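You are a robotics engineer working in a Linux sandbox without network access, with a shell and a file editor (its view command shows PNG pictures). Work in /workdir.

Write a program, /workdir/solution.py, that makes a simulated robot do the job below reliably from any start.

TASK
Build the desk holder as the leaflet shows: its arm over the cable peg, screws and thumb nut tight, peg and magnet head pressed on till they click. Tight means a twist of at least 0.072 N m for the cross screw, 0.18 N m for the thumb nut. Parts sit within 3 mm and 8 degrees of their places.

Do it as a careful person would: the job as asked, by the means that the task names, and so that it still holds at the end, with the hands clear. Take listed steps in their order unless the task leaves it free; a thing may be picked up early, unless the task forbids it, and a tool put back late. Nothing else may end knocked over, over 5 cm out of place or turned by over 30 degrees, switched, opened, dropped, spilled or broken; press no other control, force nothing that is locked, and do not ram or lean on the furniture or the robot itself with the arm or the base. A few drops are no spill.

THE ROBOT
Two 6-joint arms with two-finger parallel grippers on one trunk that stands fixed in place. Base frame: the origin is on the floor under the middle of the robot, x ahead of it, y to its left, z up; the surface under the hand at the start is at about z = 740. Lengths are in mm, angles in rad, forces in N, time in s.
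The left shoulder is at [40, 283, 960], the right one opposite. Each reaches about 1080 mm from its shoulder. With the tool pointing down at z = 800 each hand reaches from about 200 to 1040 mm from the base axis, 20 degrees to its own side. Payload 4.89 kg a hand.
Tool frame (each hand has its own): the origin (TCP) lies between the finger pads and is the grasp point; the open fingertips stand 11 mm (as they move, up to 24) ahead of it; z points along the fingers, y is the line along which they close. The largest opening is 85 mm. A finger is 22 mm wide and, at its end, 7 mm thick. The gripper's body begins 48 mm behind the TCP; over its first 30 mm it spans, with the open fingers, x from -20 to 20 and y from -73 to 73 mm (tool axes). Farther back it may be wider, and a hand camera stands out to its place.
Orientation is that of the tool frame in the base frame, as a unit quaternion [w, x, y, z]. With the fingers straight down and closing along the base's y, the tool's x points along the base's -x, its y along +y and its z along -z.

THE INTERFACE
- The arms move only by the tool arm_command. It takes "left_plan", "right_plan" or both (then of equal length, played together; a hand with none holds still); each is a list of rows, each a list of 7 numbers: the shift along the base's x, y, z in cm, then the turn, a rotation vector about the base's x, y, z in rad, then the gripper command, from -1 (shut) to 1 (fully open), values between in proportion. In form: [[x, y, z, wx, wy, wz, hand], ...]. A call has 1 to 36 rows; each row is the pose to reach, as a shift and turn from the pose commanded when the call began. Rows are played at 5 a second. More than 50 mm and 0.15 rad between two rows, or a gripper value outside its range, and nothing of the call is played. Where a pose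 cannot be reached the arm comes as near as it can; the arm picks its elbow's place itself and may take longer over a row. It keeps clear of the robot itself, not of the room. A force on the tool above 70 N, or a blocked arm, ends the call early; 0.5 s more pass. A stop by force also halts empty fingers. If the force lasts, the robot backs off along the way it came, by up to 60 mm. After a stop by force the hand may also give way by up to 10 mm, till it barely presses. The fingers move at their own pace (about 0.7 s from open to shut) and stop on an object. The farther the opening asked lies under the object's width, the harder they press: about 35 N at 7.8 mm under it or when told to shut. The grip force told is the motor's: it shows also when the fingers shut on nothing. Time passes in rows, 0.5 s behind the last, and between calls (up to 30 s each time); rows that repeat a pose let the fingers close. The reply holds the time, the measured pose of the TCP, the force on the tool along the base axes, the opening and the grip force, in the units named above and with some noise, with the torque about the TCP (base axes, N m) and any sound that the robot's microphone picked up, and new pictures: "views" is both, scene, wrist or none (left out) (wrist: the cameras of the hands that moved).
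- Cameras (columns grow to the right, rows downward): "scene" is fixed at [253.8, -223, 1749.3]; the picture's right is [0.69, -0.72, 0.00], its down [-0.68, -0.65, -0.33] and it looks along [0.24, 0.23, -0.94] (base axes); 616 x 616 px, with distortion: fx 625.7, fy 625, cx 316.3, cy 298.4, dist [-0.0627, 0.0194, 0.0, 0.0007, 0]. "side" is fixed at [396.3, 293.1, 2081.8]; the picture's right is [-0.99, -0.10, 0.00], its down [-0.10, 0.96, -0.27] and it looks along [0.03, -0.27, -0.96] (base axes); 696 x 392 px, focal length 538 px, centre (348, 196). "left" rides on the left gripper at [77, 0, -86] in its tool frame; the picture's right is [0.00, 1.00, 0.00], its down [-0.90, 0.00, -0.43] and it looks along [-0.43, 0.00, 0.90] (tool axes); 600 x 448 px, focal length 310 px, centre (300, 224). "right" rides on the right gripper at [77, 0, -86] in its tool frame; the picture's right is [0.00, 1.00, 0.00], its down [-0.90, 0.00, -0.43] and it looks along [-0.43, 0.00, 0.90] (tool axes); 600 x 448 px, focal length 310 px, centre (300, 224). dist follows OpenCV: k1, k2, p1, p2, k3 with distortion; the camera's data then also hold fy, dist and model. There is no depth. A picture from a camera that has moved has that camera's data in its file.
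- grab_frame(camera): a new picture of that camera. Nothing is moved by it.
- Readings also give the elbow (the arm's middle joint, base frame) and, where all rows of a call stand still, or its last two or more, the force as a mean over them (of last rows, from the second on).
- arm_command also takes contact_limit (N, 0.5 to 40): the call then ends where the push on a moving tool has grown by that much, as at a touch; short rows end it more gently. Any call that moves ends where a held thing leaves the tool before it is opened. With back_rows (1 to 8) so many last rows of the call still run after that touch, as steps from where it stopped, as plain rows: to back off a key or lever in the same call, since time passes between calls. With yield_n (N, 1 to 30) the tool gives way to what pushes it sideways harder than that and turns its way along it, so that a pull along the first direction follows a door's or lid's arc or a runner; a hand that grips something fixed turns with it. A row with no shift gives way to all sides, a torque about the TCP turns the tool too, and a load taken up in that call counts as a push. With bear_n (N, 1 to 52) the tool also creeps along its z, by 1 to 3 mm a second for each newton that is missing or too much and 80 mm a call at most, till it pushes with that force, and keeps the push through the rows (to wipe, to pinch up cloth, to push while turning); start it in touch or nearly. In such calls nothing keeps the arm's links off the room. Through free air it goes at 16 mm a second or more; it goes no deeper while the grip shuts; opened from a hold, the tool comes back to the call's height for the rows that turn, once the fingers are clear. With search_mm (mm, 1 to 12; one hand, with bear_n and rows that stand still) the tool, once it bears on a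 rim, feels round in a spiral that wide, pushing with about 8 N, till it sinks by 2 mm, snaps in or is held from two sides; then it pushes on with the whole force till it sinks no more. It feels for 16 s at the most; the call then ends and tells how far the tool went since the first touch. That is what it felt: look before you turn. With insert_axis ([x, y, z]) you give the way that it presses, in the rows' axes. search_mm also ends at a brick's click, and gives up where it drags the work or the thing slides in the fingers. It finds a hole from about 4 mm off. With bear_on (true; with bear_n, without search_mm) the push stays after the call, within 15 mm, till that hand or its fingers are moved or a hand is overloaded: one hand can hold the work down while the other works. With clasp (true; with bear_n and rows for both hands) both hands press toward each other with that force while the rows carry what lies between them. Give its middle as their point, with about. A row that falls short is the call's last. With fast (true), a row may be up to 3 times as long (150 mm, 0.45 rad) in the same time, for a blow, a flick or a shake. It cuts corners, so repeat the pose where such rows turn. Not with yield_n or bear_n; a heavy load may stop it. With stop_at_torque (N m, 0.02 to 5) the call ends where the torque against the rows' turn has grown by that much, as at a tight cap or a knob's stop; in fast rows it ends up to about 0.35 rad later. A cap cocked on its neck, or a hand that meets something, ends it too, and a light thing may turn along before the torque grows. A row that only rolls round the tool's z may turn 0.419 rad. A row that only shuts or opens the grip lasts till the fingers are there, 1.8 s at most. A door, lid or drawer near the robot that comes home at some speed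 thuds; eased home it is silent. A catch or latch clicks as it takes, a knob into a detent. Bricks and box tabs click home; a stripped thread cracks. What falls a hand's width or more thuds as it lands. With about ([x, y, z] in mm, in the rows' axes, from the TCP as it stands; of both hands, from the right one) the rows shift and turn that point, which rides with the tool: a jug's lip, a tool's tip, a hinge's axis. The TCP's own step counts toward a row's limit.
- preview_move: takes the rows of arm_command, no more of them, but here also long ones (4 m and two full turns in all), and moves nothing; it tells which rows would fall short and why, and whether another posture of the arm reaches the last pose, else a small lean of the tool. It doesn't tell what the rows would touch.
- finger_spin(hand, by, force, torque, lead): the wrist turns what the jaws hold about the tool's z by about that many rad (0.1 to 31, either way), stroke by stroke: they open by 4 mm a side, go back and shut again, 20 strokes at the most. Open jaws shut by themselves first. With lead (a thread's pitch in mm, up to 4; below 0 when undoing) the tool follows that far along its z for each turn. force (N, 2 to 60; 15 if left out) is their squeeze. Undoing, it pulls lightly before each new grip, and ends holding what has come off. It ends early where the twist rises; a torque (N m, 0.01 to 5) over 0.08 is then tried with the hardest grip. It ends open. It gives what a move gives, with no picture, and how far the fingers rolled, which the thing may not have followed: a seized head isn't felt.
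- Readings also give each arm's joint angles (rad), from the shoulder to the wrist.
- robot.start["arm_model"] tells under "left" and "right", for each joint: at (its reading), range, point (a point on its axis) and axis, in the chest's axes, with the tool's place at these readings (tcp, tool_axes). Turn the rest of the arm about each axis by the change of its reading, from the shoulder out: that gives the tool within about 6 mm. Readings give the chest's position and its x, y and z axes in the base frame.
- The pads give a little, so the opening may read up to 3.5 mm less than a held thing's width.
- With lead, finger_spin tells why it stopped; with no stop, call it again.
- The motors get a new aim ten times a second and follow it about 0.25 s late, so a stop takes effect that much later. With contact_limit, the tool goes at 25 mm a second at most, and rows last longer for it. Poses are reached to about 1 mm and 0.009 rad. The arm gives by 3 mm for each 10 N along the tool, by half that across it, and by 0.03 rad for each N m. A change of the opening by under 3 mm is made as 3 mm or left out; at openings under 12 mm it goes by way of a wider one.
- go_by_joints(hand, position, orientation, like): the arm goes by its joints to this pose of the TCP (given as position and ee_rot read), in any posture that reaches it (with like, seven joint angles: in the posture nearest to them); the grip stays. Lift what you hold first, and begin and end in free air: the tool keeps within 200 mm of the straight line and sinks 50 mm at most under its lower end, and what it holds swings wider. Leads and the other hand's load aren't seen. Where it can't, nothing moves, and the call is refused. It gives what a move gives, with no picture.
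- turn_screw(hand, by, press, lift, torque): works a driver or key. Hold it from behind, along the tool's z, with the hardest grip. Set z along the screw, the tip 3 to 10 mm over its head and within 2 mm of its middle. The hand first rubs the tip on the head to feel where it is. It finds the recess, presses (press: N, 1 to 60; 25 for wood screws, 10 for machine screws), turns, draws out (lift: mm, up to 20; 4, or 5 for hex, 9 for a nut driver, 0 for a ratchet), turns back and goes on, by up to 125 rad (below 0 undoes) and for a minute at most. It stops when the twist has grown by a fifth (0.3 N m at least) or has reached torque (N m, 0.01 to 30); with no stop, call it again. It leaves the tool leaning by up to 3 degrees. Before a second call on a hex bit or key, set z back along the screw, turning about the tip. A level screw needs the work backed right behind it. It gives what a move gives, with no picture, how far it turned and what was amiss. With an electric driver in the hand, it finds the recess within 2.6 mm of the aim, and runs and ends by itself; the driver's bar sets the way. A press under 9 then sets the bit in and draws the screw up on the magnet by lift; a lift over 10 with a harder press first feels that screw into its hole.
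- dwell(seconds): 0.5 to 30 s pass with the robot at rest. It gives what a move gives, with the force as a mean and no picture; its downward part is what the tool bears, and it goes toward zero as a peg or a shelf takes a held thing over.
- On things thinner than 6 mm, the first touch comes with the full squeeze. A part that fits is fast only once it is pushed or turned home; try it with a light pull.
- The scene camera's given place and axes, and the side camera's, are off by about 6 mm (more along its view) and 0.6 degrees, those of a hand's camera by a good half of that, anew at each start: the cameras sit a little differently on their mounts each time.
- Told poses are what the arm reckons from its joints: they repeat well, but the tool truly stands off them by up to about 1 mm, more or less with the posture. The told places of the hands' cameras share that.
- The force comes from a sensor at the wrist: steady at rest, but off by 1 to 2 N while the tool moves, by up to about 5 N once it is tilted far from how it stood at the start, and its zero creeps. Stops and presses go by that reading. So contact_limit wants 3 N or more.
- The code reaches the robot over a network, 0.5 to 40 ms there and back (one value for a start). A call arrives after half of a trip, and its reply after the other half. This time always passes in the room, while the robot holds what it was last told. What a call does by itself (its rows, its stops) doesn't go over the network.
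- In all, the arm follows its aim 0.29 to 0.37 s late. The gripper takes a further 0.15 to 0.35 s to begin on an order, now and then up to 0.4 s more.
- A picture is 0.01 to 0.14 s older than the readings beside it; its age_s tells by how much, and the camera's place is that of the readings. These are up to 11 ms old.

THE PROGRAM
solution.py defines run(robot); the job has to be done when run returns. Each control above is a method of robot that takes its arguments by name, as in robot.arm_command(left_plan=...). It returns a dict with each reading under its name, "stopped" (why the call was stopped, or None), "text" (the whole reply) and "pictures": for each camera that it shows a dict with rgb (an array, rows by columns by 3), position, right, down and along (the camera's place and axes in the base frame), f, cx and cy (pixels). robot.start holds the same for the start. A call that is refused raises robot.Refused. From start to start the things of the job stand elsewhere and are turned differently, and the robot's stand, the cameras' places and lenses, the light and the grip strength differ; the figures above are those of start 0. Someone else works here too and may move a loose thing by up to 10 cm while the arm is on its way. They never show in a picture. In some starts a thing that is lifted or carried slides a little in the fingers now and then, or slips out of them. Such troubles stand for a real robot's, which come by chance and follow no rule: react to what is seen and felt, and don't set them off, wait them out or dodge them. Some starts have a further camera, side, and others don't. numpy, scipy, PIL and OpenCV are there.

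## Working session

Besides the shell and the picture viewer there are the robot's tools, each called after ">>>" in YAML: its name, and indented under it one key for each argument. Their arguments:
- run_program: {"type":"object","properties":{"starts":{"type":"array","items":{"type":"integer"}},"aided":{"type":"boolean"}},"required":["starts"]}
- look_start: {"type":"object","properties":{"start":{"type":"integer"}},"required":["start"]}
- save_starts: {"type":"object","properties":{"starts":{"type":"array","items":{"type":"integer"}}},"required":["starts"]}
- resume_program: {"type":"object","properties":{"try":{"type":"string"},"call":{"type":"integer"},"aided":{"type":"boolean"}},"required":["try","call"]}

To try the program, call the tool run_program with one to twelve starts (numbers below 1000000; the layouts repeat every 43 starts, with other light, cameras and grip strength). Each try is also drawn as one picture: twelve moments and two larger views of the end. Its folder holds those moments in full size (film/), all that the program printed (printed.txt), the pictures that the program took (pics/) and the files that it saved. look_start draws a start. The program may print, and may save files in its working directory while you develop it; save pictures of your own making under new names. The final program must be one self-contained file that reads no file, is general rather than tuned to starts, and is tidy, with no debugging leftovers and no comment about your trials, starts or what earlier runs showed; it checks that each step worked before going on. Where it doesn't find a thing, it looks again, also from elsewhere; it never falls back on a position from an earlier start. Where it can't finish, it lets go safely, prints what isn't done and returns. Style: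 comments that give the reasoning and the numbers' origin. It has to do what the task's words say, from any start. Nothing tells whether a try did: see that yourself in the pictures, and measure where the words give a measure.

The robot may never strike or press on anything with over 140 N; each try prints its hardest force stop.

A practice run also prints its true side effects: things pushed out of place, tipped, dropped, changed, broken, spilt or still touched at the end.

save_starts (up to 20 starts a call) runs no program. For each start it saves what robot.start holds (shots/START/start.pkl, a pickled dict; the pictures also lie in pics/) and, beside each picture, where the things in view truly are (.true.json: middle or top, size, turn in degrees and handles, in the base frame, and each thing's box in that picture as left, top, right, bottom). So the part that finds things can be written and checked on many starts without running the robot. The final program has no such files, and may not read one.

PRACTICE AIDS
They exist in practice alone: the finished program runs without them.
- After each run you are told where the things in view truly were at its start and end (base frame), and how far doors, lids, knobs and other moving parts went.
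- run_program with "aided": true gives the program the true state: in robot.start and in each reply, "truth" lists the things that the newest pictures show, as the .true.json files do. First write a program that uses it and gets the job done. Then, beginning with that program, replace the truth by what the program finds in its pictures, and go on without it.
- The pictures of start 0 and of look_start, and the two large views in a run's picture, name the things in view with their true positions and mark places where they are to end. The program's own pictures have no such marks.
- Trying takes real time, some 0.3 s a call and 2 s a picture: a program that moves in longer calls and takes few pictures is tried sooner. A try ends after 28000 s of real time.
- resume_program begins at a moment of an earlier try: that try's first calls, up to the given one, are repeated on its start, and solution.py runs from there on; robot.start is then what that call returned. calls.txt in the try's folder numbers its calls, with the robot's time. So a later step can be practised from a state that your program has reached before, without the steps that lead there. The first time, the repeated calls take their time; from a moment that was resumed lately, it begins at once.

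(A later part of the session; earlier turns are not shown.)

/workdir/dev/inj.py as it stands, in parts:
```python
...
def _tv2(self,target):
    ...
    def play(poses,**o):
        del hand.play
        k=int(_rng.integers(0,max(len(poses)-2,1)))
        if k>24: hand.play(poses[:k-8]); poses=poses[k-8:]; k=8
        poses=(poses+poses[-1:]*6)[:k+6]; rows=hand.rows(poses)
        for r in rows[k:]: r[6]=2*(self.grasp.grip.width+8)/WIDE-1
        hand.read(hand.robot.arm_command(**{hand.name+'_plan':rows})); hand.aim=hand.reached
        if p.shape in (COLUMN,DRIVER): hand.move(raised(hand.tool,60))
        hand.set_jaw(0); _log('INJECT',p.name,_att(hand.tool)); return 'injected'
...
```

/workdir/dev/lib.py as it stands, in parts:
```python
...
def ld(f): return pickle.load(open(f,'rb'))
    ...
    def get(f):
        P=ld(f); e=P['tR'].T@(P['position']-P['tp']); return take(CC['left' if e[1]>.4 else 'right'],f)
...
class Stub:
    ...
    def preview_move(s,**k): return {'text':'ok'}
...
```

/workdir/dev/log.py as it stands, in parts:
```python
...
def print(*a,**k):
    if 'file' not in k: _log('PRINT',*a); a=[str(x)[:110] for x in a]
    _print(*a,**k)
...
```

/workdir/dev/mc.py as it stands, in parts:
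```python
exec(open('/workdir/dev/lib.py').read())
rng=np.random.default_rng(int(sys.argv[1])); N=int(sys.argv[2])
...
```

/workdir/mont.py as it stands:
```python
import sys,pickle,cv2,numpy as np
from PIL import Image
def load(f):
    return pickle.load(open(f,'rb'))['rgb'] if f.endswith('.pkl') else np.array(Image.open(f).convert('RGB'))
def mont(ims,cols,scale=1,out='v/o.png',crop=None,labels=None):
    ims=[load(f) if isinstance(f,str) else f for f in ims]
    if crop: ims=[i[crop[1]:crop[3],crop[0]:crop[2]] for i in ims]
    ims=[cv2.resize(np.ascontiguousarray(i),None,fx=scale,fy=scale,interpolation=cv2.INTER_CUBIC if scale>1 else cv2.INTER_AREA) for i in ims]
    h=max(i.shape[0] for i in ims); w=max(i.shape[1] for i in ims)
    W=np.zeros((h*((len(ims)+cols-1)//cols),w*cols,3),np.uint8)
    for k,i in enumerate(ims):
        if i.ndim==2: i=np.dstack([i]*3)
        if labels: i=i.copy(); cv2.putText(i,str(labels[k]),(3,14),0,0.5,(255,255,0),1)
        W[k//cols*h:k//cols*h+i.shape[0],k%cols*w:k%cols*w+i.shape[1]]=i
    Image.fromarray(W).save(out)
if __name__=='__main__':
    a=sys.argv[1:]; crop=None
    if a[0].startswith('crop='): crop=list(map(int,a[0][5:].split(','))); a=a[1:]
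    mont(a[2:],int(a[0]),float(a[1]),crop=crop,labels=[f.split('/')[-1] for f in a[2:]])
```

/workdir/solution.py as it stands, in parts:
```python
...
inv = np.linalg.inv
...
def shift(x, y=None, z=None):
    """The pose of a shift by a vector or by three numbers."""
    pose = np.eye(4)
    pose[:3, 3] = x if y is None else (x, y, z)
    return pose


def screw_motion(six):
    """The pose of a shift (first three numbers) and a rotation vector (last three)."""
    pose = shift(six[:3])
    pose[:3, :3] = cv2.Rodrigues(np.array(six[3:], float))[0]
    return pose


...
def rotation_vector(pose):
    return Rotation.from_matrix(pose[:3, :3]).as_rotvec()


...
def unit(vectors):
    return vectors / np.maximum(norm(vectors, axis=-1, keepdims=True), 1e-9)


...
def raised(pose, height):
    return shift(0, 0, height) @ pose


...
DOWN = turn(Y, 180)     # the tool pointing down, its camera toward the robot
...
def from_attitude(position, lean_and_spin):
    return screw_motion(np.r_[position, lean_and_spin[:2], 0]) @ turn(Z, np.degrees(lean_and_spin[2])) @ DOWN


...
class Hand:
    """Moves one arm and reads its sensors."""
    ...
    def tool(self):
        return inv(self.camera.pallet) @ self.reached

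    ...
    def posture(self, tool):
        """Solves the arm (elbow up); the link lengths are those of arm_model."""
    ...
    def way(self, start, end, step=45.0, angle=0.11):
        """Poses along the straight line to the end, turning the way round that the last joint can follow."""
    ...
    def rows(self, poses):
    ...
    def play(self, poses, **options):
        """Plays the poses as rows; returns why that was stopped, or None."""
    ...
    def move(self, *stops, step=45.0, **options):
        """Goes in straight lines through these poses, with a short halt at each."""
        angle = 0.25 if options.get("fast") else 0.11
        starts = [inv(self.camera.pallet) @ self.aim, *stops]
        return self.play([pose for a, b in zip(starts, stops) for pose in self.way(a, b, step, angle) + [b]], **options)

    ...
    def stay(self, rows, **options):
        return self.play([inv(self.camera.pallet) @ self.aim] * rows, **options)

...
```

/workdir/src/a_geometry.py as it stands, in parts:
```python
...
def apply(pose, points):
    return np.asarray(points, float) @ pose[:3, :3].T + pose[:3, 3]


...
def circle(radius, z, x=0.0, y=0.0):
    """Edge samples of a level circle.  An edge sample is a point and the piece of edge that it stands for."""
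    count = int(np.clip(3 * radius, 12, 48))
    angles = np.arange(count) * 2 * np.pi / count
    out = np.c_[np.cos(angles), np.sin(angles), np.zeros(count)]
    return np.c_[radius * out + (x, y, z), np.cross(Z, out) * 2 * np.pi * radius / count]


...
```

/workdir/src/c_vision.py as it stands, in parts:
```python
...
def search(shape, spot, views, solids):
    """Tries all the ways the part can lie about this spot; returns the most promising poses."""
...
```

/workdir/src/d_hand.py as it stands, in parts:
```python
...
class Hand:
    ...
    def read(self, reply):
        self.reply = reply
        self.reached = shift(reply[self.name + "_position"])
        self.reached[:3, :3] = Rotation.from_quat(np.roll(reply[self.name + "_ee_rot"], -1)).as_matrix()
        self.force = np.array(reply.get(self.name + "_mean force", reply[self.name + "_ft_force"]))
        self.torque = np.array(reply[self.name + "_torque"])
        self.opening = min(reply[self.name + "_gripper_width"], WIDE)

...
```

```bash
cd /workdir && ./lg 020 21 "pressing in" 26 190 preview; ./lg 020 9 "tightening the screws" 16 190 preview; python3 - <<'E'
import pickle,glob,numpy as np
s=pickle.load(open(sorted(glob.glob('/workdir/shots/*/start.pkl'))[0],'rb'))
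np.set_printoptions(suppress=True,precision=2,linewidth=200)
m=s['arm_model']['left']
for k in m: print(k,np.array(m[k]).tolist())
E
```

```text
   31 ===== pressing in the cable peg #28 cpu 8
   43 inspect [cable peg] -> mid(-73.8 18.4 12.0 t0.0 y-0.0) s0.70 v11 true(-74 18 12 t0)
   43 plan [cable peg] right pick[-74 18 33 lean 0 0 spin 90] put[12 -0 35 lean 0 0 spin 90] open34 grip(0, 0, 15)/7 final=1 v11
   48 !! pick Retry the cable peg is no longer where it was v12 
   54 inspect [cable peg] v14 true(-123 79 10 t90)
   65 candidates [cable peg] -> [fit(-128.4 81.2 22.4 t172.2 y-179.8) s0.45 m72 fit(22.8 328.5 13.0 t157.3 y-79.8) s0.20 m-10] v18
   73 inspect [cable peg] -> mid(-123.0 79.0 10.5 t87.3 y-164.2) s0.63 v20 true(-123 79 10 t90)
   73 plan [cable peg] right pick[-121 79 30 lean -1 -2 spin -7] put[-79 10 29 lean 0 -5 spin 0] open27 grip(0, 0, 15)/7 final=0 v20
   88 !! pick Retry the force on the tool changed by as much as was asked; the commanded pose now lies on the row's line, as far along as the tool got v21 
   94 inspect [cable peg] -> mid(-122.8 79.1 10.3 t88.7 y176.9) s0.65 v23 true(-123 79 10 t90)
   94 plan [cable peg] right pick[-127 74 33 lean 16 4 spin -7] put[-84 10 33 lean 0 5 spin 0] open34 grip(0, 0, 18)/1.5 final=0 v23
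  112 pick [cable peg] v24 (-110.5 77.6 10.0 t88.7 y-92.4) w19.6
  115 check_hold v25 d [0.04 0.08 0.22] [-0.   -0.04 -0.  ] fit(-68.1 10.0 27.5 t90.0 y-90.4) s0.53 m104
  124 lower [] -> 0.52 
  128 set_down [] 
  134 inspect [cable peg] -> mid(-79.5 10.1 9.9 t89.6 y172.8) s0.68 v27 true(-80 10 10 t90)
  134 plan [cable peg] right pick[-102 10 26 lean -0 -45 spin -1] put[28 4 36 lean -12 43 spin 15] open34 grip(0, 0, 18)/1.5 final=1 v27
  150 pick [cable peg] v28 (-67.8 10.2 9.9 t89.6 y-7.2) w19.6
  156 check_hold v29 d [0.16 0.16 0.22] [ 0.02 -0.02  0.02] fit(11.6 -0.2 23.2 t0.4 y15.0) s0.70 m188
  159 track [base [v29]] [fit(40.3 0.6 0.0 t0.0 y0.1) s0.70 m114]
  165 lower [] -> 6.70 
  172    #125 {'bear_n': 10, 'search_mm': 4, ax} p [513.4, -25.0, 793.8] F [-0.9, -0.8, -0.7] T 0.03 w 19.6 ['went: [-0.8, 0.1, -0.6]', 'sank']
  173    #126 {'bear_n': 10, ax} p [513.8, -24.9, 792.8] F [-1.7, -1.4, 9.1] T -0.01 w 19.6 []
  184 track [base [v30 v31]] [fit(40.2 0.4 0.0 t0.0 y-0.5) s0.75 m940]
  184 measure [cable peg] -> 4.67 [fit(11.9 0.7 6.7 t0.3 y-0.5) s0.63 m295 fit(12.5 0.7 6.8 t2.9 y-0.5) s0.69 m344] v31 true(11 1 18 t2)
  192    #138 {'bear_n': 25} p [496.6, -28.5, 801.3] F [-6.9, -4.7, 27.0] T -0.01 w 0.0 ['heard: snap']
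  324 ===== tightening the screws #222 cpu 36
  330 inspect [screwdriver] -> mid(18.4 255.2 102.0 t0.6 y-0.0) s0.74 v45 true(18 258 102 t87)
  330 plan [screwdriver] left pick[18 255 176 lean -0 -1 spin -0] put[65 30 198 lean 0 0 spin 0] open44 grip(0, 0, 172)/20 final=1 v45
  349 pick [screwdriver] v46 (19.5 254.8 0.0 t0.6 y0.1) w29.2
  354 check_hold v47 d [-0.01 -0.28  0.  ] [ 0.08 -0.   -0.  ] fit(26.3 21.5 40.8 t0.0 y0.5) s0.76 m153
  357 find_tip v47 -0.75 held [ -0.37  -0.28 175.58]
  359 check_hold v48 d [ 0.01 -0.12  0.  ] [ 0.03 -0.    0.  ] fit(65.4 31.2 38.7 t0.2 y0.4) s0.75 m148
  363 track [screw [v48]] [fit(40.8 0.7 0.0 t0.0 y0.3) s0.90 m410]
  417    #256 turn_scre {} p [449.1, 49.5, 946.8] F [0.3, 0.1, -0.3] T 0.0 w 29.2 ['turned: 6.336', 'stopped: the bit has found no recess']
  417    screw in tool [  0.25  -0.08 172.68] [64 29 195 lean 0 -1 spin -158]
  447 check_hold v49 d [-0.19  0.2  -3.8 ] [-0.06  0.08 -0.  ] fit(26.9 20.8 44.9 t0.0 y0.3) s0.76 m156
  448 check_hold v50 d [ 0.    0.12 -0.  ] [-0.04  0.   -0.  ] fit(27.0 20.5 40.9 t0.0 y0.3) s0.78 m162
  452 find_tip v50 0.5 held [ -1.31  -0.08 171.78]
  454 check_hold v51 d [ 0.   -0.04 -0.  ] [0.02 0.   0.  ] fit(66.4 29.0 39.9 t0.2 y0.3) s0.73 m148
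  457 track [screw [v51]] [fit(40.7 0.6 0.0 t0.0 y0.2) s0.91 m422]
  516    #296 turn_scre {} p [449.8, 49.8, 945.5] F [0.2, 0.1, -0.3] T 0.0 w 29.2 ['turned: 14.451']
at [0.14521, 0.24714, 0.00017, 1.46416, 1.7113, 1.56992, 0.14539]
range [[-2.96706, 2.96706], [-1.65806, 1.95477], [0.0, 0.0], [0.03491, 2.86234], [-1.15192, 4.76475], [-2.96706, 2.96706], [-3.05433, 3.05433]]
point [[60.0, 420.0, 0.0], [40.0, 283.5, 0.0], [40.0, 283.5, 0.0], [161.9, 398.0, 412.1], [545.9, 341.9, 357.2], [527.6, 216.2, 357.2], [626.5, 201.7, 257.2]]
axis [[0.0, 0.0, -1.0], [0.1446, 0.9895, 0.0], [0.0, 0.0, 0.0], [0.1446, 0.9895, 0.0], [-0.1446, -0.9895, 0.0], [0.9895, -0.1446, 0.0], [0.0001, 0.0009, 1.0]]
slides [False, False, False, False, False, False, False]
tcp [626.5, 201.6, 115.1]
tool_axes [[-1.0, -0.0003, 0.0001], [-0.0003, 1.0, -0.0009], [-0.0001, -0.0009, -1.0]]
```

```bash
cd /workdir
cat > dev/x2.py <<'E'
import pickle
def run(robot):
    hands=[Hand(robot,n) for n in('right','left')]
    rng=np.random.default_rng(int(robot.start['pictures']['left']['rgb'].sum()))
    k=rng.integers(2); h,o=hands[k],hands[1-k]
    o.move(raised(o.tool,400-o.tool[2,3]),o.parking)
    h.move(raised(h.tool,400-h.tool[2,3]),shift(580,h.side*100,300)@DOWN)
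    out=[]
    while len(out)<1500:
        lean=rng.uniform(0,1.15)*unit(rng.normal(size=2))
        T=from_attitude((rng.uniform(130,600),rng.uniform(-450,450),rng.choice([rng.uniform(10,120),rng.uniform(120,420)])),np.r_[lean,rng.uniform(-np.pi,np.pi)])
        if h.posture(T).strain==np.inf: continue
        poses=h.way(h.tool,T,1000,1.5)
        try: t=robot.preview_move(**{h.name+'_plan':h.rows(poses)})['text']
        except robot.Refused as e: t='REFUSED '+str(e)
        out.append((h.name,T,len(poses),t))
    pickle.dump(out,open('reach.pkl','wb'))
E
cat src/*.py dev/x2.py > solution.py
```

```text
(no output)
```

>>> run_program:
  starts: [0,1,2]
  aided: true

```text
start 0: the program ran to its end; ended at 22 s after 1502 calls; force stops 0; side effects: none; picture: runs/021_start0/film.png
truly, at the start (base frame, mm): flanged column middle [659.0, 99.0, 815.0], turned -173.0 degrees; foot cover middle [435.0, -59.0, 759.0], turned 11.0 degrees; holder arm middle [610.0, -160.0, 773.0], turned -90.0 degrees; nylon washer middle [495.0, -160.0, 762.0], turned -90.0 degrees; cross screw middle [515.0, 140.0, 771.0], turned -90.0 degrees; cross screw middle [515.0, 90.0, 771.0], turned -90.0 degrees; thumb nut middle [399.0, -187.0, 759.0], turned -175.0 degrees; magnet head middle [590.0, -311.0, 761.0], turned 150.0 degrees; cable peg middle [486.0, 67.0, 764.0], turned 83.0 degrees; cross screwdriver middle [553.0, 228.0, 854.0], turned 81.0 degrees; green-sealed box middle [648.0, 435.0, 807.0], turned -90.0 degrees; weighted base middle [575.0, -30.0, 758.0], turned -90.0 degrees; red-sealed box middle [706.0, 433.0, 807.0], turned -90.0 degrees; desk holder leaflet middle [862.0, -37.0, 873.0], turned -101.0 degrees; blue-sealed box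 middle [764.0, 435.0, 807.0], turned -90.0 degrees; desk holder pallet middle [535.0, -30.0, 781.0], turned -90.0 degrees
truly, at the end (base frame, mm): flanged column middle [659.0, 99.0, 815.0], turned -173.0 degrees; foot cover middle [435.0, -59.0, 759.0], turned 11.0 degrees; holder arm middle [610.0, -160.0, 773.0], turned -90.0 degrees; nylon washer middle [495.0, -160.0, 762.0], turned -90.0 degrees; cross screw middle [515.0, 140.0, 771.0], turned -90.0 degrees; cross screw middle [515.0, 90.0, 771.0], turned -90.0 degrees; thumb nut middle [399.0, -187.0, 759.0], turned -175.0 degrees; magnet head middle [590.0, -311.0, 761.0], turned 150.0 degrees; cable peg middle [486.0, 67.0, 764.0], turned 83.0 degrees; weighted base middle [575.0, -30.0, 758.0], turned -90.0 degrees; desk holder pallet middle [535.0, -30.0, 781.0], turned -90.0 degrees; desk holder leaflet middle [862.0, -37.0, 873.0], turned -101.0 degrees; cross screwdriver middle [553.0, 228.0, 854.0], turned 81.0 degrees; export carton back bottom flap middle [646.0, 685.0, 751.0], turned to 0.0 degrees (shut 90.0, open 0.0); green-sealed box middle [648.0, 435.0, 807.0], turned -90.0 degrees; export carton right bottom flap middle [650.0, 655.0, 744.0], turned to -0.0 degrees (shut 90.0, open 0.0)
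truly, parts that move: export carton back bottom flap turns from 90 (shut) to 0 (open) degrees: 0 at the start, 0 to 0 on the way, 0 at the end; export carton right bottom flap turns from 90 (shut) to 0 (open) degrees: -0 at the start, -0 to -0 on the way, -0 at the end

start 1: the program ran to its end; ended at 18 s after 1502 calls; force stops 0; side effects: none; picture: runs/021_start1/film.png
truly, at the start (base frame, mm): flanged column middle [463.0, 187.0, 815.0], turned 180.0 degrees; foot cover middle [318.0, -3.0, 759.0], turned 156.0 degrees; holder arm middle [510.0, -160.0, 773.0], turned -90.0 degrees; nylon washer middle [395.0, -160.0, 762.0], turned -90.0 degrees; cross screw middle [415.0, 140.0, 771.0], turned -90.0 degrees; cross screw middle [415.0, 90.0, 771.0], turned -90.0 degrees; thumb nut middle [338.0, -248.0, 759.0], turned -107.0 degrees; magnet head middle [520.0, -323.0, 761.0], turned 34.0 degrees; cable peg middle [475.0, 52.0, 764.0], turned -130.0 degrees; cross screwdriver middle [453.0, 228.0, 854.0], turned 81.0 degrees; desk holder leaflet middle [731.0, -81.0, 873.0], turned -92.0 degrees; green-sealed box middle [548.0, 435.0, 807.0], turned -90.0 degrees; weighted base middle [475.0, -30.0, 758.0], turned -90.0 degrees; red-sealed box middle [606.0, 433.0, 807.0], turned -90.0 degrees; desk holder pallet middle [435.0, -30.0, 781.0], turned -90.0 degrees; blue-sealed box middle [664.0, 435.0, 807.0], turned -90.0 degrees
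truly, at the end (base frame, mm): flanged column middle [463.0, 187.0, 815.0], turned 180.0 degrees; foot cover middle [318.0, -3.0, 759.0], turned 156.0 degrees; holder arm middle [510.0, -160.0, 773.0], turned -90.0 degrees; nylon washer middle [395.0, -160.0, 762.0], turned -90.0 degrees; cross screw middle [415.0, 140.0, 771.0], turned -90.0 degrees; cross screw middle [415.0, 90.0, 771.0], turned -90.0 degrees; thumb nut middle [338.0, -248.0, 759.0], turned -107.0 degrees; magnet head middle [520.0, -323.0, 761.0], turned 34.0 degrees; cable peg middle [475.0, 52.0, 764.0], turned -130.0 degrees; cross screwdriver middle [453.0, 228.0, 854.0], turned 81.0 degrees; desk holder leaflet middle [731.0, -81.0, 873.0], turned -92.0 degrees; weighted base middle [475.0, -30.0, 758.0], turned -90.0 degrees; desk holder pallet middle [435.0, -30.0, 781.0], turned -90.0 degrees; red-sealed box middle [606.0, 433.0, 807.0], turned -90.0 degrees; green-sealed box middle [548.0, 435.0, 807.0], turned -90.0 degrees; blue-sealed box middle [664.0, 435.0, 807.0], turned -90.0 degrees

start 2: the program ran to its end; ended at 27 s after 1502 calls; force stops 0; side effects: none; picture: runs/021_start2/film.png
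truly, at the start (base frame, mm): flanged column middle [398.0, 180.0, 815.0], turned 49.0 degrees; foot cover middle [371.0, 19.0, 759.0], turned 67.0 degrees; holder arm middle [560.0, -160.0, 773.0], turned -90.0 degrees; nylon washer middle [445.0, -160.0, 762.0], turned -90.0 degrees; cross screw middle [465.0, 90.0, 771.0], turned -90.0 degrees; thumb nut middle [402.0, -221.0, 759.0], turned 121.0 degrees; magnet head middle [509.0, -224.0, 761.0], turned -30.0 degrees; cable peg middle [477.0, 176.0, 764.0], turned 14.0 degrees; cross screwdriver middle [503.0, 228.0, 854.0], turned 81.0 degrees; weighted base middle [525.0, -30.0, 758.0], turned -90.0 degrees; desk holder pallet middle [485.0, -30.0, 781.0], turned -90.0 degrees; desk holder leaflet middle [791.0, -103.0, 873.0], turned -81.0 degrees; red-sealed box middle [656.0, 433.0, 807.0], turned -90.0 degrees; green-sealed box middle [598.0, 435.0, 807.0], turned -90.0 degrees; blue-sealed box middle [714.0, 435.0, 807.0], turned -90.0 degrees; orange-sealed box middle [772.0, 433.0, 807.0], turned -90.0 degrees
truly, at the end (base frame, mm): flanged column middle [398.0, 180.0, 815.0], turned 49.0 degrees; foot cover middle [371.0, 19.0, 759.0], turned 67.0 degrees; holder arm middle [560.0, -160.0, 773.0], turned -90.0 degrees; nylon washer middle [445.0, -160.0, 762.0], turned -90.0 degrees; cross screw middle [465.0, 90.0, 771.0], turned -90.0 degrees; thumb nut middle [402.0, -221.0, 759.0], turned 121.0 degrees; magnet head middle [509.0, -224.0, 761.0], turned -30.0 degrees; cable peg middle [477.0, 176.0, 764.0], turned 14.0 degrees; cross screwdriver middle [503.0, 228.0, 854.0], turned 81.0 degrees; weighted base middle [525.0, -30.0, 758.0], turned -90.0 degrees; desk holder pallet middle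 [485.0, -30.0, 781.0], turned -90.0 degrees; desk holder leaflet middle [791.0, -103.0, 873.0], turned -81.0 degrees; green-sealed box middle [598.0, 435.0, 807.0], turned -90.0 degrees; red-sealed box middle [656.0, 433.0, 807.0], turned -90.0 degrees; blue-sealed box middle [714.0, 435.0, 807.0], turned -90.0 degrees
```

```bash
cd /workdir && cat > /tmp/a.py <<'E'
exec(open('/workdir/dev/lib.py').read())
import re,collections
D=sum((ld(f) for f in glob.glob('runs/021_*/reach.pkl')),[])
H={n:Hand(Stub(),n) for n in('right','left')}
R=[]
for n,T,k,t in D:
    m=re.search(r'fall short: row ([\d, ]+) \(row (\d+): ([^;]*);',t)
    why='ok' if not m else (m[3] if str(k) in m[1].replace(',',' ').split() else 'path '+m[3])
    if 'REFUSED' in t: why='ref'
    h=H[n]; p=h.posture(T); S=np.array([1,h.side,1])
    R.append((why,p.strain,(p.links+[0,0,752])*S,(apply(T,[(0,0,0),(0,0,-80),(0,0,-160),(85,0,-100)])+[0,0,752])*S))
print(collections.Counter(r[0] for r in R))
pickle.dump(R,open('/tmp/R.pkl','wb'))
im=np.full((900,1300,3),255,np.uint8)
col={'ok':(190,190,190),'the arm would meet the other arm':(0,0,255),"the arm would meet the robot's body":(255,0,0)}
for r in sorted(R,key=lambda r:r[0]!='ok'):
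    if r[0].startswith('path'): continue
    c=col.get(r[0],(0,160,0))
    for j,p in enumerate((r[2][0],r[3][0])):
        cv2.circle(im,(int(325+650*j-p[1]*.55),int(450-p[0]*.55)),2,c,-1)
        cv2.circle(im,(int(100+650*j+p[0]*.55),int(880-(p[2]-740)*.55)),2,c,-1)
cv2.imwrite('v/o.png',im)
E
python3 /tmp/a.py
```

```text
Counter({'ok': 3830, 'the arm would meet the other arm': 530, "the arm would meet the robot's body": 140})
```

View /workdir/v/o.png

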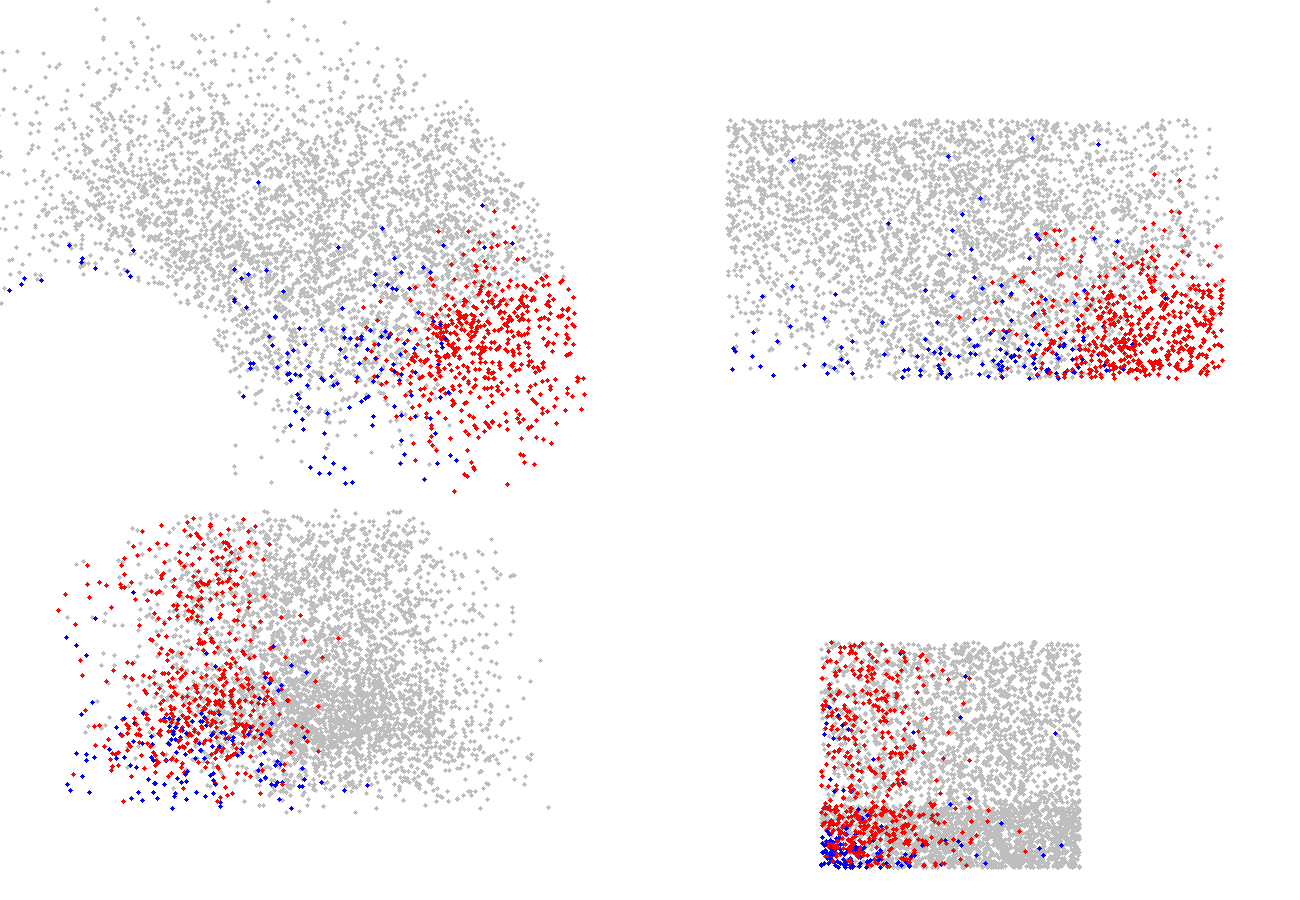

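```bash
cd /workdir && cat > /tmp/a.py <<'E'
import pickle,numpy as np
from scipy.optimize import minimize
np.set_printoptions(suppress=True,precision=0,linewidth=200)
R=pickle.load(open('/tmp/R.pkl','rb'))
W=np.array([r[0] for r in R]); P=np.array([np.vstack([r[2],r[3][1:3]]) for r in R]); st=np.array([r[1] for r in R])
ok=W=='ok'; oa=np.char.endswith(W,'other arm'); bo=np.char.endswith(W,'body')
def d1(p):
    r=np.hypot(P[...,0]-p[0],P[...,1]-p[1]); dz=np.maximum(np.maximum(p[3]-P[...,2],P[...,2]-p[4]),0)
    return np.hypot(r,dz).min(1)-p[2]
def d2(p):
    return np.hypot(np.maximum(P[...,0]-p[0],0),np.maximum(P[...,2]-p[1],0)).min(1)-p[2]
for d,bad,x0 in((d1,oa,[150,-300,180,950,1400]),(d2,bo,[100,950,80])):
    f=lambda p:np.logaddexp(0,-d(p)[ok]/8).sum()+np.minimum(np.logaddexp(0,d(p)[bad]/8),6).sum()
    x=minimize(f,x0,method='Nelder-Mead',options=dict(maxiter=3000)).x; v=d(x)
    print(x,'ok pct',np.percentile(v[ok],[0,.2,1,3]),'bad pct',np.percentile(v[bad],[50,80,90,97,100]))
for i in np.where(bo&(v>25))[0][:25]: print(int(v[i]),int(st[i]),P[i,[0,3,7,17]].ravel(),R[i][3][0],R[i][3][3])
E
python3 /tmp/a.py
```

```text
[ 142. -309.  132.  890. 1532.] ok pct [-38. -24.   2.  23.] bad pct [-56. -19.  -6.  12.  53.]
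[141. 786.  97.] ok pct [-28. -16.  13.  35.] bad pct [-13.  21. 151. 213. 311.]
213 0 [ -60.  -38. 1182.  -63.   62. 1169.   64.   65. 1169.   57.  393. 1384.] [ 145.  -48. 1054.] [  92.   20. 1153.]
209 0 [ 444. -287.  903.  393. -222.  959.  493. -144.  959.  288.  123. 1161.] [ 567. -104.  803.] [ 444. -150.  811.]
140 0 [ 402. -105.  917.  331.  -35.  928.  420.   55.  928.  273.  205. 1259.] [533.  49. 785.] [409.   9. 797.]
113 0 [ 294. -154.  949.  238.  -74.  972.  343.   -2.  972.  212.  193. 1286.] [457. -11. 843.] [330. -42. 833.]
71 1 [ -13.    1. 1064.  -27.   97. 1088.   98.  116. 1088.   63.  372. 1382.] [154.  66. 901.] [ 142.  -11. 1006.]
204 1 [  -8. -145. 1216.  -20.  -47. 1206.  106.  -32. 1206.   68.  321. 1373.] [ 140. -147. 1024.] [  14. -171. 1054.]
283 3 [ 375. -341. 1118.  322. -256. 1120.  430. -189. 1120.  233.  134. 1223.] [ 556. -225. 1006.] [ 530. -284. 1121.]
44 2 [ -34.  -36. 1040.  -42.   63. 1048.   84.   74. 1048.   67.  300. 1368.] [138.  -8. 872.] [ 99. -96. 962.]
203 21 [ 302.  551. 1109.  277.  511. 1197.  169.  579. 1197.  -26.  276. 1350.] [ 297.  331. 1008.] [ 296.  387. 1127.]
133 21 [ 291.  574. 1070.  260.  514. 1145.  147.  573. 1145.   -7.  281. 1356.] [280. 387. 917.] [369. 455. 986.]
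72 14 [ 372.  464.  999.  327.  435. 1083.  257.  541. 1083.   46.  405. 1384.] [198. 360. 868.] [229. 478. 917.]
310 0 [  62. -165. 1262.   39.  -69. 1250.  162.  -39. 1250.   79.  323. 1373.] [ 274. -128. 1152.] [ 149.  -91. 1143.]
100 20 [ 342.  442. 1066.  287.  407. 1142.  218.  513. 1142.  -56.  339. 1360.] [146. 440. 923.] [219. 525. 993.]
67 22 [ 312.  546. 1025.  272.  489. 1097.  168.  562. 1097.    7.  335. 1373.] [214. 403. 857.] [332. 443. 897.]
179 0 [ -25. -137. 1147.  -33.  -45. 1186.   93.  -34. 1186.   66.  310. 1371.] [ 168.  -67. 1020.] [ 107.  -39. 1133.]
180 23 [ 316.  354. 1165.  250.  335. 1238.  215.  457. 1238. -153.  354. 1321.] [ 136.  367. 1005.] [ 154.  352. 1134.]
104 23 [ 330.  418. 1093.  256.  376. 1145.  193.  487. 1145. -104.  322. 1339.] [185. 440. 901.] [277. 359. 948.]
169 18 [ 347.  441. 1130.  299.  411. 1212.  232.  519. 1212.  -81.  327. 1350.] [152. 390. 997.] [ 202.  364. 1116.]
203 2 [ 487.  122.  913.  397.  154.  942.  441.  274.  942.  296.  330. 1302.] [525. 331. 798.] [593. 237. 859.]
242 1 [ 194. -211. 1152.  153. -120. 1160.  269.  -69. 1160.  132.  250. 1343.] [ 384. -117. 1036.] [ 356. -177. 1149.]
97 23 [ 324.  359. 1084.  247.  336. 1144.  211.  458. 1144. -112.  364. 1344.] [171. 404. 903.] [246. 469. 989.]
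92 0 [ 203.  -46. 1003.  151.   35.  975.  258.  104.  975.  170.  244. 1331.] [398.  42. 889.] [291. -31. 864.]
307 1 [ 202. -219. 1213.  162. -130. 1232.  278.  -78. 1232.  126.  264. 1350.] [ 392. -112. 1109.] [ 365. -187. 1213.]
107 1 [ 217. -153.  983.  178.  -80. 1038.  289.  -20. 1038.  163.  221. 1321.] [365.   7. 877.] [370. -93. 963.]
148 22 [ 308.  516. 1097.  272.  471. 1179.  173.  550. 1179.  -51.  273. 1343.] [224. 335. 960.] [ 279.  354. 1078.]
```

```bash
cd /workdir && cat dev/x1.py | head -40; cat dev/ed.py; cat dev/inj.py; grep -h -B3 -A2 "lower" runs/020_start{4,9,18,36,3,7}/log.txt | grep -c home_in; for s in 4 9 18 36 3 7 10 22; do sed -n "/setting the column/,/first screw/p" runs/020_start$s/log.txt | sed -n '/track/,/lower/p' | head -5 | grep -E "home_in|bear_n|lower" | cut -c7-140 | sed "s/arm_comma//; s/w 1.*//" | tr '\n' ' '; echo; done
```

```text
def _exp(self):
    import builtins
    s=self.screws[0]; rng=np.random.default_rng(int(_time.time()*1000)%9999); s.drop=0
    self.fetch(s); hand=self.hand
    self.bring_over(8); goal=self.grasp.goal
    def at(): return (hand.tool@self.held-goal)[:3,3]
    for ax in (X,Y):
        for o in (0,.6,-.6,1.2,-1.2,1.8,-1.8):
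            hand.move(raised(goal,14)@inv(self.held),step=5)
            hand.home_in(shift(o*ax)@raised(goal,7.5)@inv(self.held),7*Z)
            hand.move(raised(inv(hand.camera.pallet)@hand.aim,-8.5),step=1.2,contact_limit=4); hand.press(3,rows=5)
            _log('TOUCH',at().round(1),hand.force)
    for k in range(9):
        h=(2.5,1.3,0)[k%3]; o=np.r_[rng.uniform(-1,1,2),0]
        self.bring_over(14); goal=self.grasp.goal
        hand.home_in(shift(o)@raised(goal,7.5)@inv(self.held),7*Z)
        self.lower(-h if h else 1); a=at(); self.release()
        f=self.locate(s); t=min((t for t in _S['last'] if t['name'].endswith('screw')),key=lambda t:norm(apply(inv(self.hand.camera.pallet),t['centre'])-goal[:3,3]))
        _log('DROP',a.round(1),'truth',t['centre'][2],t['tilt'],_f(f))
        self.pick(s,self.plan(s),f.share); hand=self.hand
Job.steps=lambda self:[("finding the parts",self.get_ready),("column",lambda:self.set_on(self.column)),("exp",lambda:_exp(self))]
def _once(self,name,step):
    self.let_go(); 
    try: step()
    except Retry as e: raise GiveUp(str(e))
Job.attempt=_once
def sub(f,a,b):
    s=open(f).read(); assert s.count(a)==1,(a,s.count(a)); open(f,'w').write(s.replace(a,b))
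def span(f,a,b,new):
    s=open(f).read(); assert s.count(a)==1,(a,s.count(a)); i=s.index(a); j=s.index(b,i+1) if b else len(s); open(f,'w').write(s[:i]+new+s[j:])
G,T,V,H,B,J=['/workdir/src/'+n+'.py' for n in ('a_geometry','b_things','c_vision','d_hand','e_bench','f_job')]

_rng=np.random.default_rng(int(_time.time()*1e6)%999999); _done=set()
_tv=Bench.travel
def _tv2(self,target):
    p=self.load
    if p is None or p in _done or p.name not in _INJ: return _tv(self,target)
    _done.add(p); hand=self.hand
    def play(poses,**o):
        del hand.play
        k=int(_rng.integers(0,max(len(poses)-2,1)))
        if k>24: hand.play(poses[:k-8]); poses=poses[k-8:]; k=8
        poses=(poses+poses[-1:]*6)[:k+6]; rows=hand.rows(poses)
        for r in rows[k:]: r[6]=2*(self.grasp.grip.width+8)/WIDE-1
        hand.read(hand.robot.arm_command(**{hand.name+'_plan':rows})); hand.aim=hand.reached
        if p.shape in (COLUMN,DRIVER): hand.move(raised(hand.tool,60))
        hand.set_jaw(0); _log('INJECT',p.name,_att(hand.tool)); return 'injected'
    hand.play=play
    return _tv(self,target)
Bench.travel=_tv2
_st=Job.steps
def _drv(self):
    self.fetch(self.driver); self.aim_driver()
    self.grasp.goal, self.grasp.final = self.driver.home, False
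    self.set_down()
def _st2(self):
    global _INJ
    s=_st(self)
    if _MODE=='A': _INJ=['cable peg','column','screw','screwdriver']; return s[:5]+[('driver',lambda:_drv(self))]
    _INJ=['foot cover','arm','washer','thumb nut','magnet head']; return s[:3]+s[6:]
Job.steps=_st2
def print(*a,**k):
    if 'file' in k: return _print(*a,**k)
    _log('PRINT',*a)
    if 'Starting' not in a[0]: _print(a[0][:100])
56
   home_in err [ 0.37 -0.37  0.17] [-0.32 -3.25  4.67]    #90  {'bear_n': 4} p [599.7, -30.1, 864.3] F [-0.3, 0.3, 2.9] T 0.01  lower [] -> 2.58  
   home_in err [ 0.83 -0.62  0.02] [-1.65 -2.46  3.4 ]    #144  {'bear_n': 4} p [451.3, 20.0, 864.7] F [-0.9, 1.5, 5.5] T 0.02  lower [] -> 2.92  
   home_in err [-0.22 -0.09  0.19] [-4.38  3.39 -4.78]    #103  {'bear_n': 4} p [599.6, 20.1, 864.8] F [-1.0, 0.1, 4.2] T 0.03  lower [] -> 3.50  
   home_in err [0.95 0.55 0.32] [ 5.94  3.59 -0.31]    #109  {'bear_n': 4} p [449.7, 120.1, 864.1] F [-0.8, -0.5, 3.4] T 0.01  lower [] -> 2.43  
   home_in err [0.09 0.13 0.37] [8.43 4.86 0.48]    #90  {'bear_n': 4} p [601.9, -29.5, 862.2] F [-1.9, -3.5, 5.0] T 0.04  lower [] -> -0.32  
   home_in err [ 0.12  0.41 -0.2 ] [-4.58 -2.94  2.64]    #104  {'bear_n': 4} p [649.3, -30.3, 861.0] F [0.2, -0.5, 3.0] T 0.02  lower [] -> 0.50  
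   home_in err [-0.04  0.38  0.08] [-3.17 -1.5   1.12]    #103  {'bear_n': 4} p [499.6, 70.0, 861.1] F [-0.5, 0.7, 2.6] T 0.02  lower [] -> 0.08  
   home_in err [-0.32 -0.23 -0.45] [-0.75  0.02 -2.75] lower [] -> -0.65  
```

```bash
cd /workdir && cat > dev/x3.py <<'E'
def run(robot):
    np.set_printoptions(suppress=True,precision=1,linewidth=200)
    f=open('log.txt','w')
    h=Hand(robot,'right')
    h.move(shift(560,-150,330)@DOWN)
    def e(): return ' '.join('%4.1f'%v for v in (h.reached-h.aim)[:3,3])+' |'+' '.join('%3.0f'%v for v in rotation_vector(h.reached@inv(h.aim))*1e3)
    def rel(d,n=1,**o):
        a=inv(h.camera.pallet)@h.aim; h.play([shift(np.array(d)*(k+1)/n)@a for k in range(n)],**o); return e()
    for name,g in (('stay',lambda:rel([0,0,0],3)),('dn.3',lambda:rel([0,0,-.3])),('dn3',lambda:rel([0,0,-3],2)),('dn3cl',lambda:rel([0,0,-3],2,contact_limit=4)),('x.3',lambda:rel([.3,0,0])),('-x.3',lambda:rel([-.3,0,0])),('y1',lambda:rel([0,1,0])),('up10',lambda:rel([0,0,10],3))):
        for k in range(4): print(name,g(),'  ;  ',g(),file=f)
    for k in range(4):
        a=h.reached; h.stay(1,bear_n=1); print('bear',(h.reached-a)[:3,3],rotation_vector(h.reached@inv(a))*1e3,file=f)
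        if h.tool[2,3]<230: break
    f.close()
E
cat src/*.py dev/x3.py > solution.py
```

```text
(no output)
```

>>> run_program:
  starts: [0]
  aided: true

```text
start 0: the program ran to its end; ended at 71 s after 69 calls; force stops 0; side effects: none; picture: runs/022_start0/film.png
truly, at the start (base frame, mm): flanged column middle [659.0, 99.0, 815.0], turned -173.0 degrees; foot cover middle [435.0, -59.0, 759.0], turned 11.0 degrees; holder arm middle [610.0, -160.0, 773.0], turned -90.0 degrees; nylon washer middle [495.0, -160.0, 762.0], turned -90.0 degrees; cross screw middle [515.0, 140.0, 771.0], turned -90.0 degrees; cross screw middle [515.0, 90.0, 771.0], turned -90.0 degrees; thumb nut middle [399.0, -187.0, 759.0], turned -175.0 degrees; magnet head middle [590.0, -311.0, 761.0], turned 150.0 degrees; cable peg middle [486.0, 67.0, 764.0], turned 83.0 degrees; cross screwdriver middle [553.0, 228.0, 854.0], turned 81.0 degrees; green-sealed box middle [648.0, 435.0, 807.0], turned -90.0 degrees; weighted base middle [575.0, -30.0, 758.0], turned -90.0 degrees; red-sealed box middle [706.0, 433.0, 807.0], turned -90.0 degrees; desk holder leaflet middle [862.0, -37.0, 873.0], turned -101.0 degrees; blue-sealed box middle [764.0, 435.0, 807.0], turned -90.0 degrees; desk holder pallet middle [535.0, -30.0, 781.0], turned -90.0 degrees
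truly, at the end (base frame, mm): flanged column middle [659.0, 99.0, 815.0], turned -173.0 degrees; foot cover middle [435.0, -59.0, 759.0], turned 11.0 degrees; holder arm middle [610.0, -160.0, 773.0], turned -90.0 degrees; nylon washer middle [495.0, -160.0, 762.0], turned -90.0 degrees; cross screw middle [515.0, 140.0, 771.0], turned -90.0 degrees; cross screw middle [515.0, 90.0, 771.0], turned -90.0 degrees; thumb nut middle [399.0, -187.0, 759.0], turned -175.0 degrees; magnet head middle [590.0, -311.0, 761.0], turned 150.0 degrees; cable peg middle [486.0, 67.0, 764.0], turned 83.0 degrees; cross screwdriver middle [553.0, 228.0, 854.0], turned 81.0 degrees; green-sealed box middle [648.0, 435.0, 807.0], turned -90.0 degrees; red-sealed box middle [706.0, 433.0, 807.0], turned -90.0 degrees; weighted base middle [575.0, -30.0, 758.0], turned -90.0 degrees; blue-sealed box middle [764.0, 435.0, 807.0], turned -90.0 degrees; desk holder pallet middle [535.0, -30.0, 781.0], turned -90.0 degrees; orange-sealed box middle [822.0, 433.0, 807.0], turned -90.0 degrees
```

```bash
cd /workdir && cat runs/022_start0/log.txt
```

```text
stay -0.3  0.5 -0.1 |  0   0   0   ;   -0.3  0.5 -0.1 |  0   0   0
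stay -0.3  0.5 -0.1 |  0   0   0   ;   -0.3  0.5 -0.1 |  0   0   0
stay -0.3  0.5 -0.1 |  0   0   0   ;   -0.3  0.5 -0.1 |  0   0   0
stay -0.3  0.5 -0.1 |  0   0   0   ;   -0.3  0.5 -0.1 |  0   0   0
dn.3 -0.3  0.5  0.2 |  0   0   0   ;   -0.3  0.5  0.5 |  0   0   0
dn.3 -0.3  0.6 -0.0 |  0   0   0   ;   -0.3  0.6  0.3 |  0   0   0
dn.3 -0.3  0.6  0.6 |  0   0   0   ;   -0.3  0.5  0.9 |  0   0   0
dn.3 -0.3  0.5  0.1 |  0   0   0   ;   -0.3  0.5  0.4 |  0   0   0
dn3 -0.3  0.5  0.2 |  0   0   0   ;   -0.2  0.6 -0.1 |  0   0   0
dn3 -0.3  0.6 -0.0 |  0   0   0   ;   -0.1  0.8  0.5 |  0   0   0
dn3 -0.4  0.5  0.7 |  0   0   0   ;   -0.3  0.6  0.5 |  0   0   0
dn3 -0.3  0.5  0.4 |  0   0   0   ;   -0.3  0.7  0.6 |  0   0   0
dn3cl -0.2  0.7  0.5 |  0   0   0   ;   -0.2  0.7  0.2 |  0   0   0
dn3cl -0.2  0.6  0.3 |  0   0   0   ;   -0.4  0.8  0.4 |  0   0   0
dn3cl -0.5  0.7  0.6 |  0   0   0   ;    0.1  0.1  0.1 |  0   0   0
dn3cl -0.1  0.2 -0.0 |  0   0   0   ;    0.0  0.2  0.2 |  0   0   0
x.3 -0.3  0.1  0.2 |  0   0   0   ;   -0.6  0.1  0.2 |  0   0   0
x.3 -0.9  0.1  0.2 |  0   0   0   ;   -0.5 -0.5  0.5 |  0   0   0
x.3 -0.1  0.4  0.4 |  0   0   0   ;   -0.4  0.3  0.5 |  0   0   0
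x.3 -0.7  0.3  0.4 |  0   0   0   ;   -0.3 -0.3  0.5 |  0   0   0
-x.3  0.2 -0.5  0.4 |  0   0   0   ;   -0.3  0.3  0.1 |  0   0   0
-x.3  0.0  0.3  0.1 |  0   0   0   ;    0.3  0.3  0.1 |  0   0   0
-x.3 -0.4 -0.4  0.3 |  0   0   0   ;   -0.1 -0.4  0.2 |  0   0   0
-x.3 -0.3  0.3  0.2 |  0   0   0   ;    0.0  0.3  0.2 |  0   0   0
y1 -0.5  0.2  0.4 |  0   0   0   ;    0.2 -0.1  0.3 |  0   0   0
y1 -0.1  0.2  0.2 |  0   0   0   ;   -0.6  0.1  0.3 |  0   0   0
y1  0.0 -0.3  0.4 |  0   0   0   ;    0.0  0.2  0.4 |  0   0   0
y1 -0.8  0.1  0.3 |  0   0   0   ;   -0.3 -0.3  0.3 |  0   0   0
up10 -0.3  0.0 -0.2 |  0   0   0   ;   -0.7  0.1  0.5 |  0   0   0
up10 -0.5 -0.1 -0.0 |  0   0   0   ;   -0.3 -0.1  0.1 |  0   0   0
up10 -0.4 -0.1  0.4 |  0   0   0   ;   -0.8  0.0 -0.1 |  0   0   0
up10 -0.6  0.0 -0.1 |  0   0   0   ;   -0.5 -0.3  0.5 |  0   0   0
bear [ 0.1  0.1 -1.3] [0. 0. 0.]
bear [ 0.  -0.1  0.1] [0. 0. 0.]
bear [ 0.   0.2 -1.1] [0. 0. 0.]
bear [0.  0.  0.1] [0. 0. 0.]
```

```bash
cd /workdir && cat > dev/x3.py <<'E'
def run(robot):
    f=open('log.txt','w'); rng=np.random.default_rng(1)
    h=Hand(robot,'right')
    def e(T): return ' '.join('%4.1f'%v for v in (h.tool-T)[:3,3])+'|'+' '.join('%2.0f'%v for v in rotation_vector(h.tool@inv(T))*1e3)
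    for mode in range(3):
      for k in range(5):
        T=from_attitude((rng.uniform(450,600),rng.uniform(-200,-100),300),np.r_[rng.normal(size=2)*.1,rng.uniform(-1,1.6)])
        h.move(raised(T,50),raised(T,12),step=25); o=[e(raised(T,12))]
        if mode==0:
            for z in (6,0,-6): h.move(raised(T,z),step=5,contact_limit=4); o.append(e(raised(T,z)))
        else:
            T=T@screw_motion(np.r_[.5,-.5,0,.005,-.005,.005])
            for z in (6,0,-6):
                if mode==2: h.aim=h.reached
                h.move(raised(T,z),step=5,contact_limit=4); o.append(e(raised(T,z)))
        print(mode,' ; '.join(o),file=f)
    f.close()
E
cat src/*.py dev/x3.py > solution.py
```

```text
(no output)
```

>>> run_program:
  starts: [0]
  aided: true

```text
start 0: the program ran to its end; ended at 111 s after 60 calls; force stops 0; side effects: none; picture: runs/023_start0/film.png
truly, at the start (base frame, mm): flanged column middle [659.0, 99.0, 815.0], turned -173.0 degrees; foot cover middle [435.0, -59.0, 759.0], turned 11.0 degrees; holder arm middle [610.0, -160.0, 773.0], turned -90.0 degrees; nylon washer middle [495.0, -160.0, 762.0], turned -90.0 degrees; cross screw middle [515.0, 140.0, 771.0], turned -90.0 degrees; cross screw middle [515.0, 90.0, 771.0], turned -90.0 degrees; thumb nut middle [399.0, -187.0, 759.0], turned -175.0 degrees; magnet head middle [590.0, -311.0, 761.0], turned 150.0 degrees; cable peg middle [486.0, 67.0, 764.0], turned 83.0 degrees; cross screwdriver middle [553.0, 228.0, 854.0], turned 81.0 degrees; green-sealed box middle [648.0, 435.0, 807.0], turned -90.0 degrees; weighted base middle [575.0, -30.0, 758.0], turned -90.0 degrees; red-sealed box middle [706.0, 433.0, 807.0], turned -90.0 degrees;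 desk holder leaflet middle [862.0, -37.0, 873.0], turned -101.0 degrees; blue-sealed box middle [764.0, 435.0, 807.0], turned -90.0 degrees; desk holder pallet middle [535.0, -30.0, 781.0], turned -90.0 degrees
truly, at the end (base frame, mm): flanged column middle [659.0, 99.0, 815.0], turned -173.0 degrees; foot cover middle [435.0, -59.0, 759.0], turned 11.0 degrees; holder arm middle [610.0, -160.0, 773.0], turned -90.0 degrees; nylon washer middle [495.0, -160.0, 762.0], turned -90.0 degrees; cross screw middle [515.0, 140.0, 771.0], turned -90.0 degrees; cross screw middle [515.0, 90.0, 771.0], turned -90.0 degrees; thumb nut middle [399.0, -187.0, 759.0], turned -175.0 degrees; magnet head middle [590.0, -311.0, 761.0], turned 150.0 degrees; cable peg middle [486.0, 67.0, 764.0], turned 83.0 degrees; cross screwdriver middle [553.0, 228.0, 854.0], turned 81.0 degrees; weighted base middle [575.0, -30.0, 758.0], turned -90.0 degrees; desk holder pallet middle [535.0, -30.0, 781.0], turned -90.0 degrees; green-sealed box middle [648.0, 435.0, 807.0], turned -90.0 degrees; red-sealed box middle [706.0, 433.0, 807.0], turned -90.0 degrees; blue-sealed box middle [764.0, 435.0, 807.0], turned -90.0 degrees; orange-sealed box middle [822.0, 433.0, 807.0], turned -90.0 degrees
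```

```bash
cd /workdir && cat runs/023_start0/log.txt
```

```text
0 -0.2  0.2  0.4| 1 -2 -1 ;  0.0  0.1  0.4| 1 -2 -1 ; -0.1  0.2  0.3| 1 -2 -1 ;  0.0  0.1  0.3| 1 -2 -1
0 -0.2  0.0  0.5| 3  0 -2 ; -0.2  0.0 -0.1| 3  0 -2 ; -0.1  0.0  0.4| 3  0 -2 ; -0.3  0.1  0.4| 3  0 -2
0 -0.4 -0.3  0.2|-1 -2  1 ; -0.4 -0.4  0.0|-0  0  1 ; -0.2 -0.0  0.2|-1 -2  1 ; -0.3 -0.5  0.2|-1 -2  1
0 -0.4 -0.2 -0.1| 0 -0  1 ; -0.4 -0.2  0.0| 0 -0  1 ; -0.6 -0.2  0.1| 0 -0  1 ; -0.4 -0.3  0.5| 0 -0  1
0 -0.4 -0.4  0.2| 0 -2 -3 ; -0.1 -0.1  0.4| 0 -2 -3 ; -0.2 -0.2  0.3| 0 -2 -3 ; -0.5 -0.4  0.3| 0 -2 -3
1 -0.5 -0.0  0.2| 2  1 -3 ; -0.3 -0.3  0.2| 2 -2  2 ; -0.4 -0.3  0.2| 2 -2  2 ; -0.2 -0.3  0.3| 2 -2  2
1 -0.4  0.2  0.2| 4 -1  2 ; -0.9  0.0  0.6|-1 -0 -1 ; -0.2  0.8  0.3|-1 -0 -1 ; -0.8 -0.1  0.4|-1 -0 -1
1 -0.2 -0.3  0.1| 1 -2  2 ; -0.5  0.3  0.1|-2  1 -0 ; -0.2  0.1  0.2|-2  1 -0 ; -0.2  0.2 -0.1|-2  1 -0
1  0.0  0.1  0.1|-3 -2  4 ; -0.3 -0.2 -0.3| 1 -1  0 ; -0.5 -0.1 -0.1| 1 -1  0 ; -0.4 -0.3 -0.0| 1 -1  0
1 -0.4 -0.1 -0.1|-0  1  1 ; -0.3  0.2  0.2| 2  0 -3 ; -0.1  0.2  0.2| 2  0 -3 ;  0.0  0.3 -0.0| 2  0 -3
2 -0.7  0.3  0.0| 1 -1  0 ;  0.7 -0.1 -0.2|-2  2 -3 ; -0.3 -0.2  0.3|-2  0  5 ; -0.0  0.2  0.0|-0  1 -3
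2 -0.0 -0.1 -0.4|-1  2 -4 ;  0.2  0.4  0.3| 5  6  1 ; -0.8 -0.4  0.1| 3 -8  1 ;  0.4 -0.0  0.2|-4  1  3
2  0.3  0.2  0.0| 0 -1 -4 ;  0.7  0.1  0.1|-3  5  1 ; -0.4  0.3 -0.1|-3 -9 -1 ;  0.3 -0.3  0.2| 5 -2 -0
2 -0.2 -0.5  0.2| 4 -0  1 ;  0.7  0.2 -0.4| 0  5  7 ; -0.3 -0.5  0.3|-5  1 -3 ;  0.1  0.1  0.4| 1 -5 -2
2 -0.6  0.2  0.2|-1  2 -0 ;  0.4  0.2 -0.1|-1 -6 -5 ; -0.1 -0.2 -0.5| 0  3  3 ; -0.0 -0.3  0.7| 0  3  3
```

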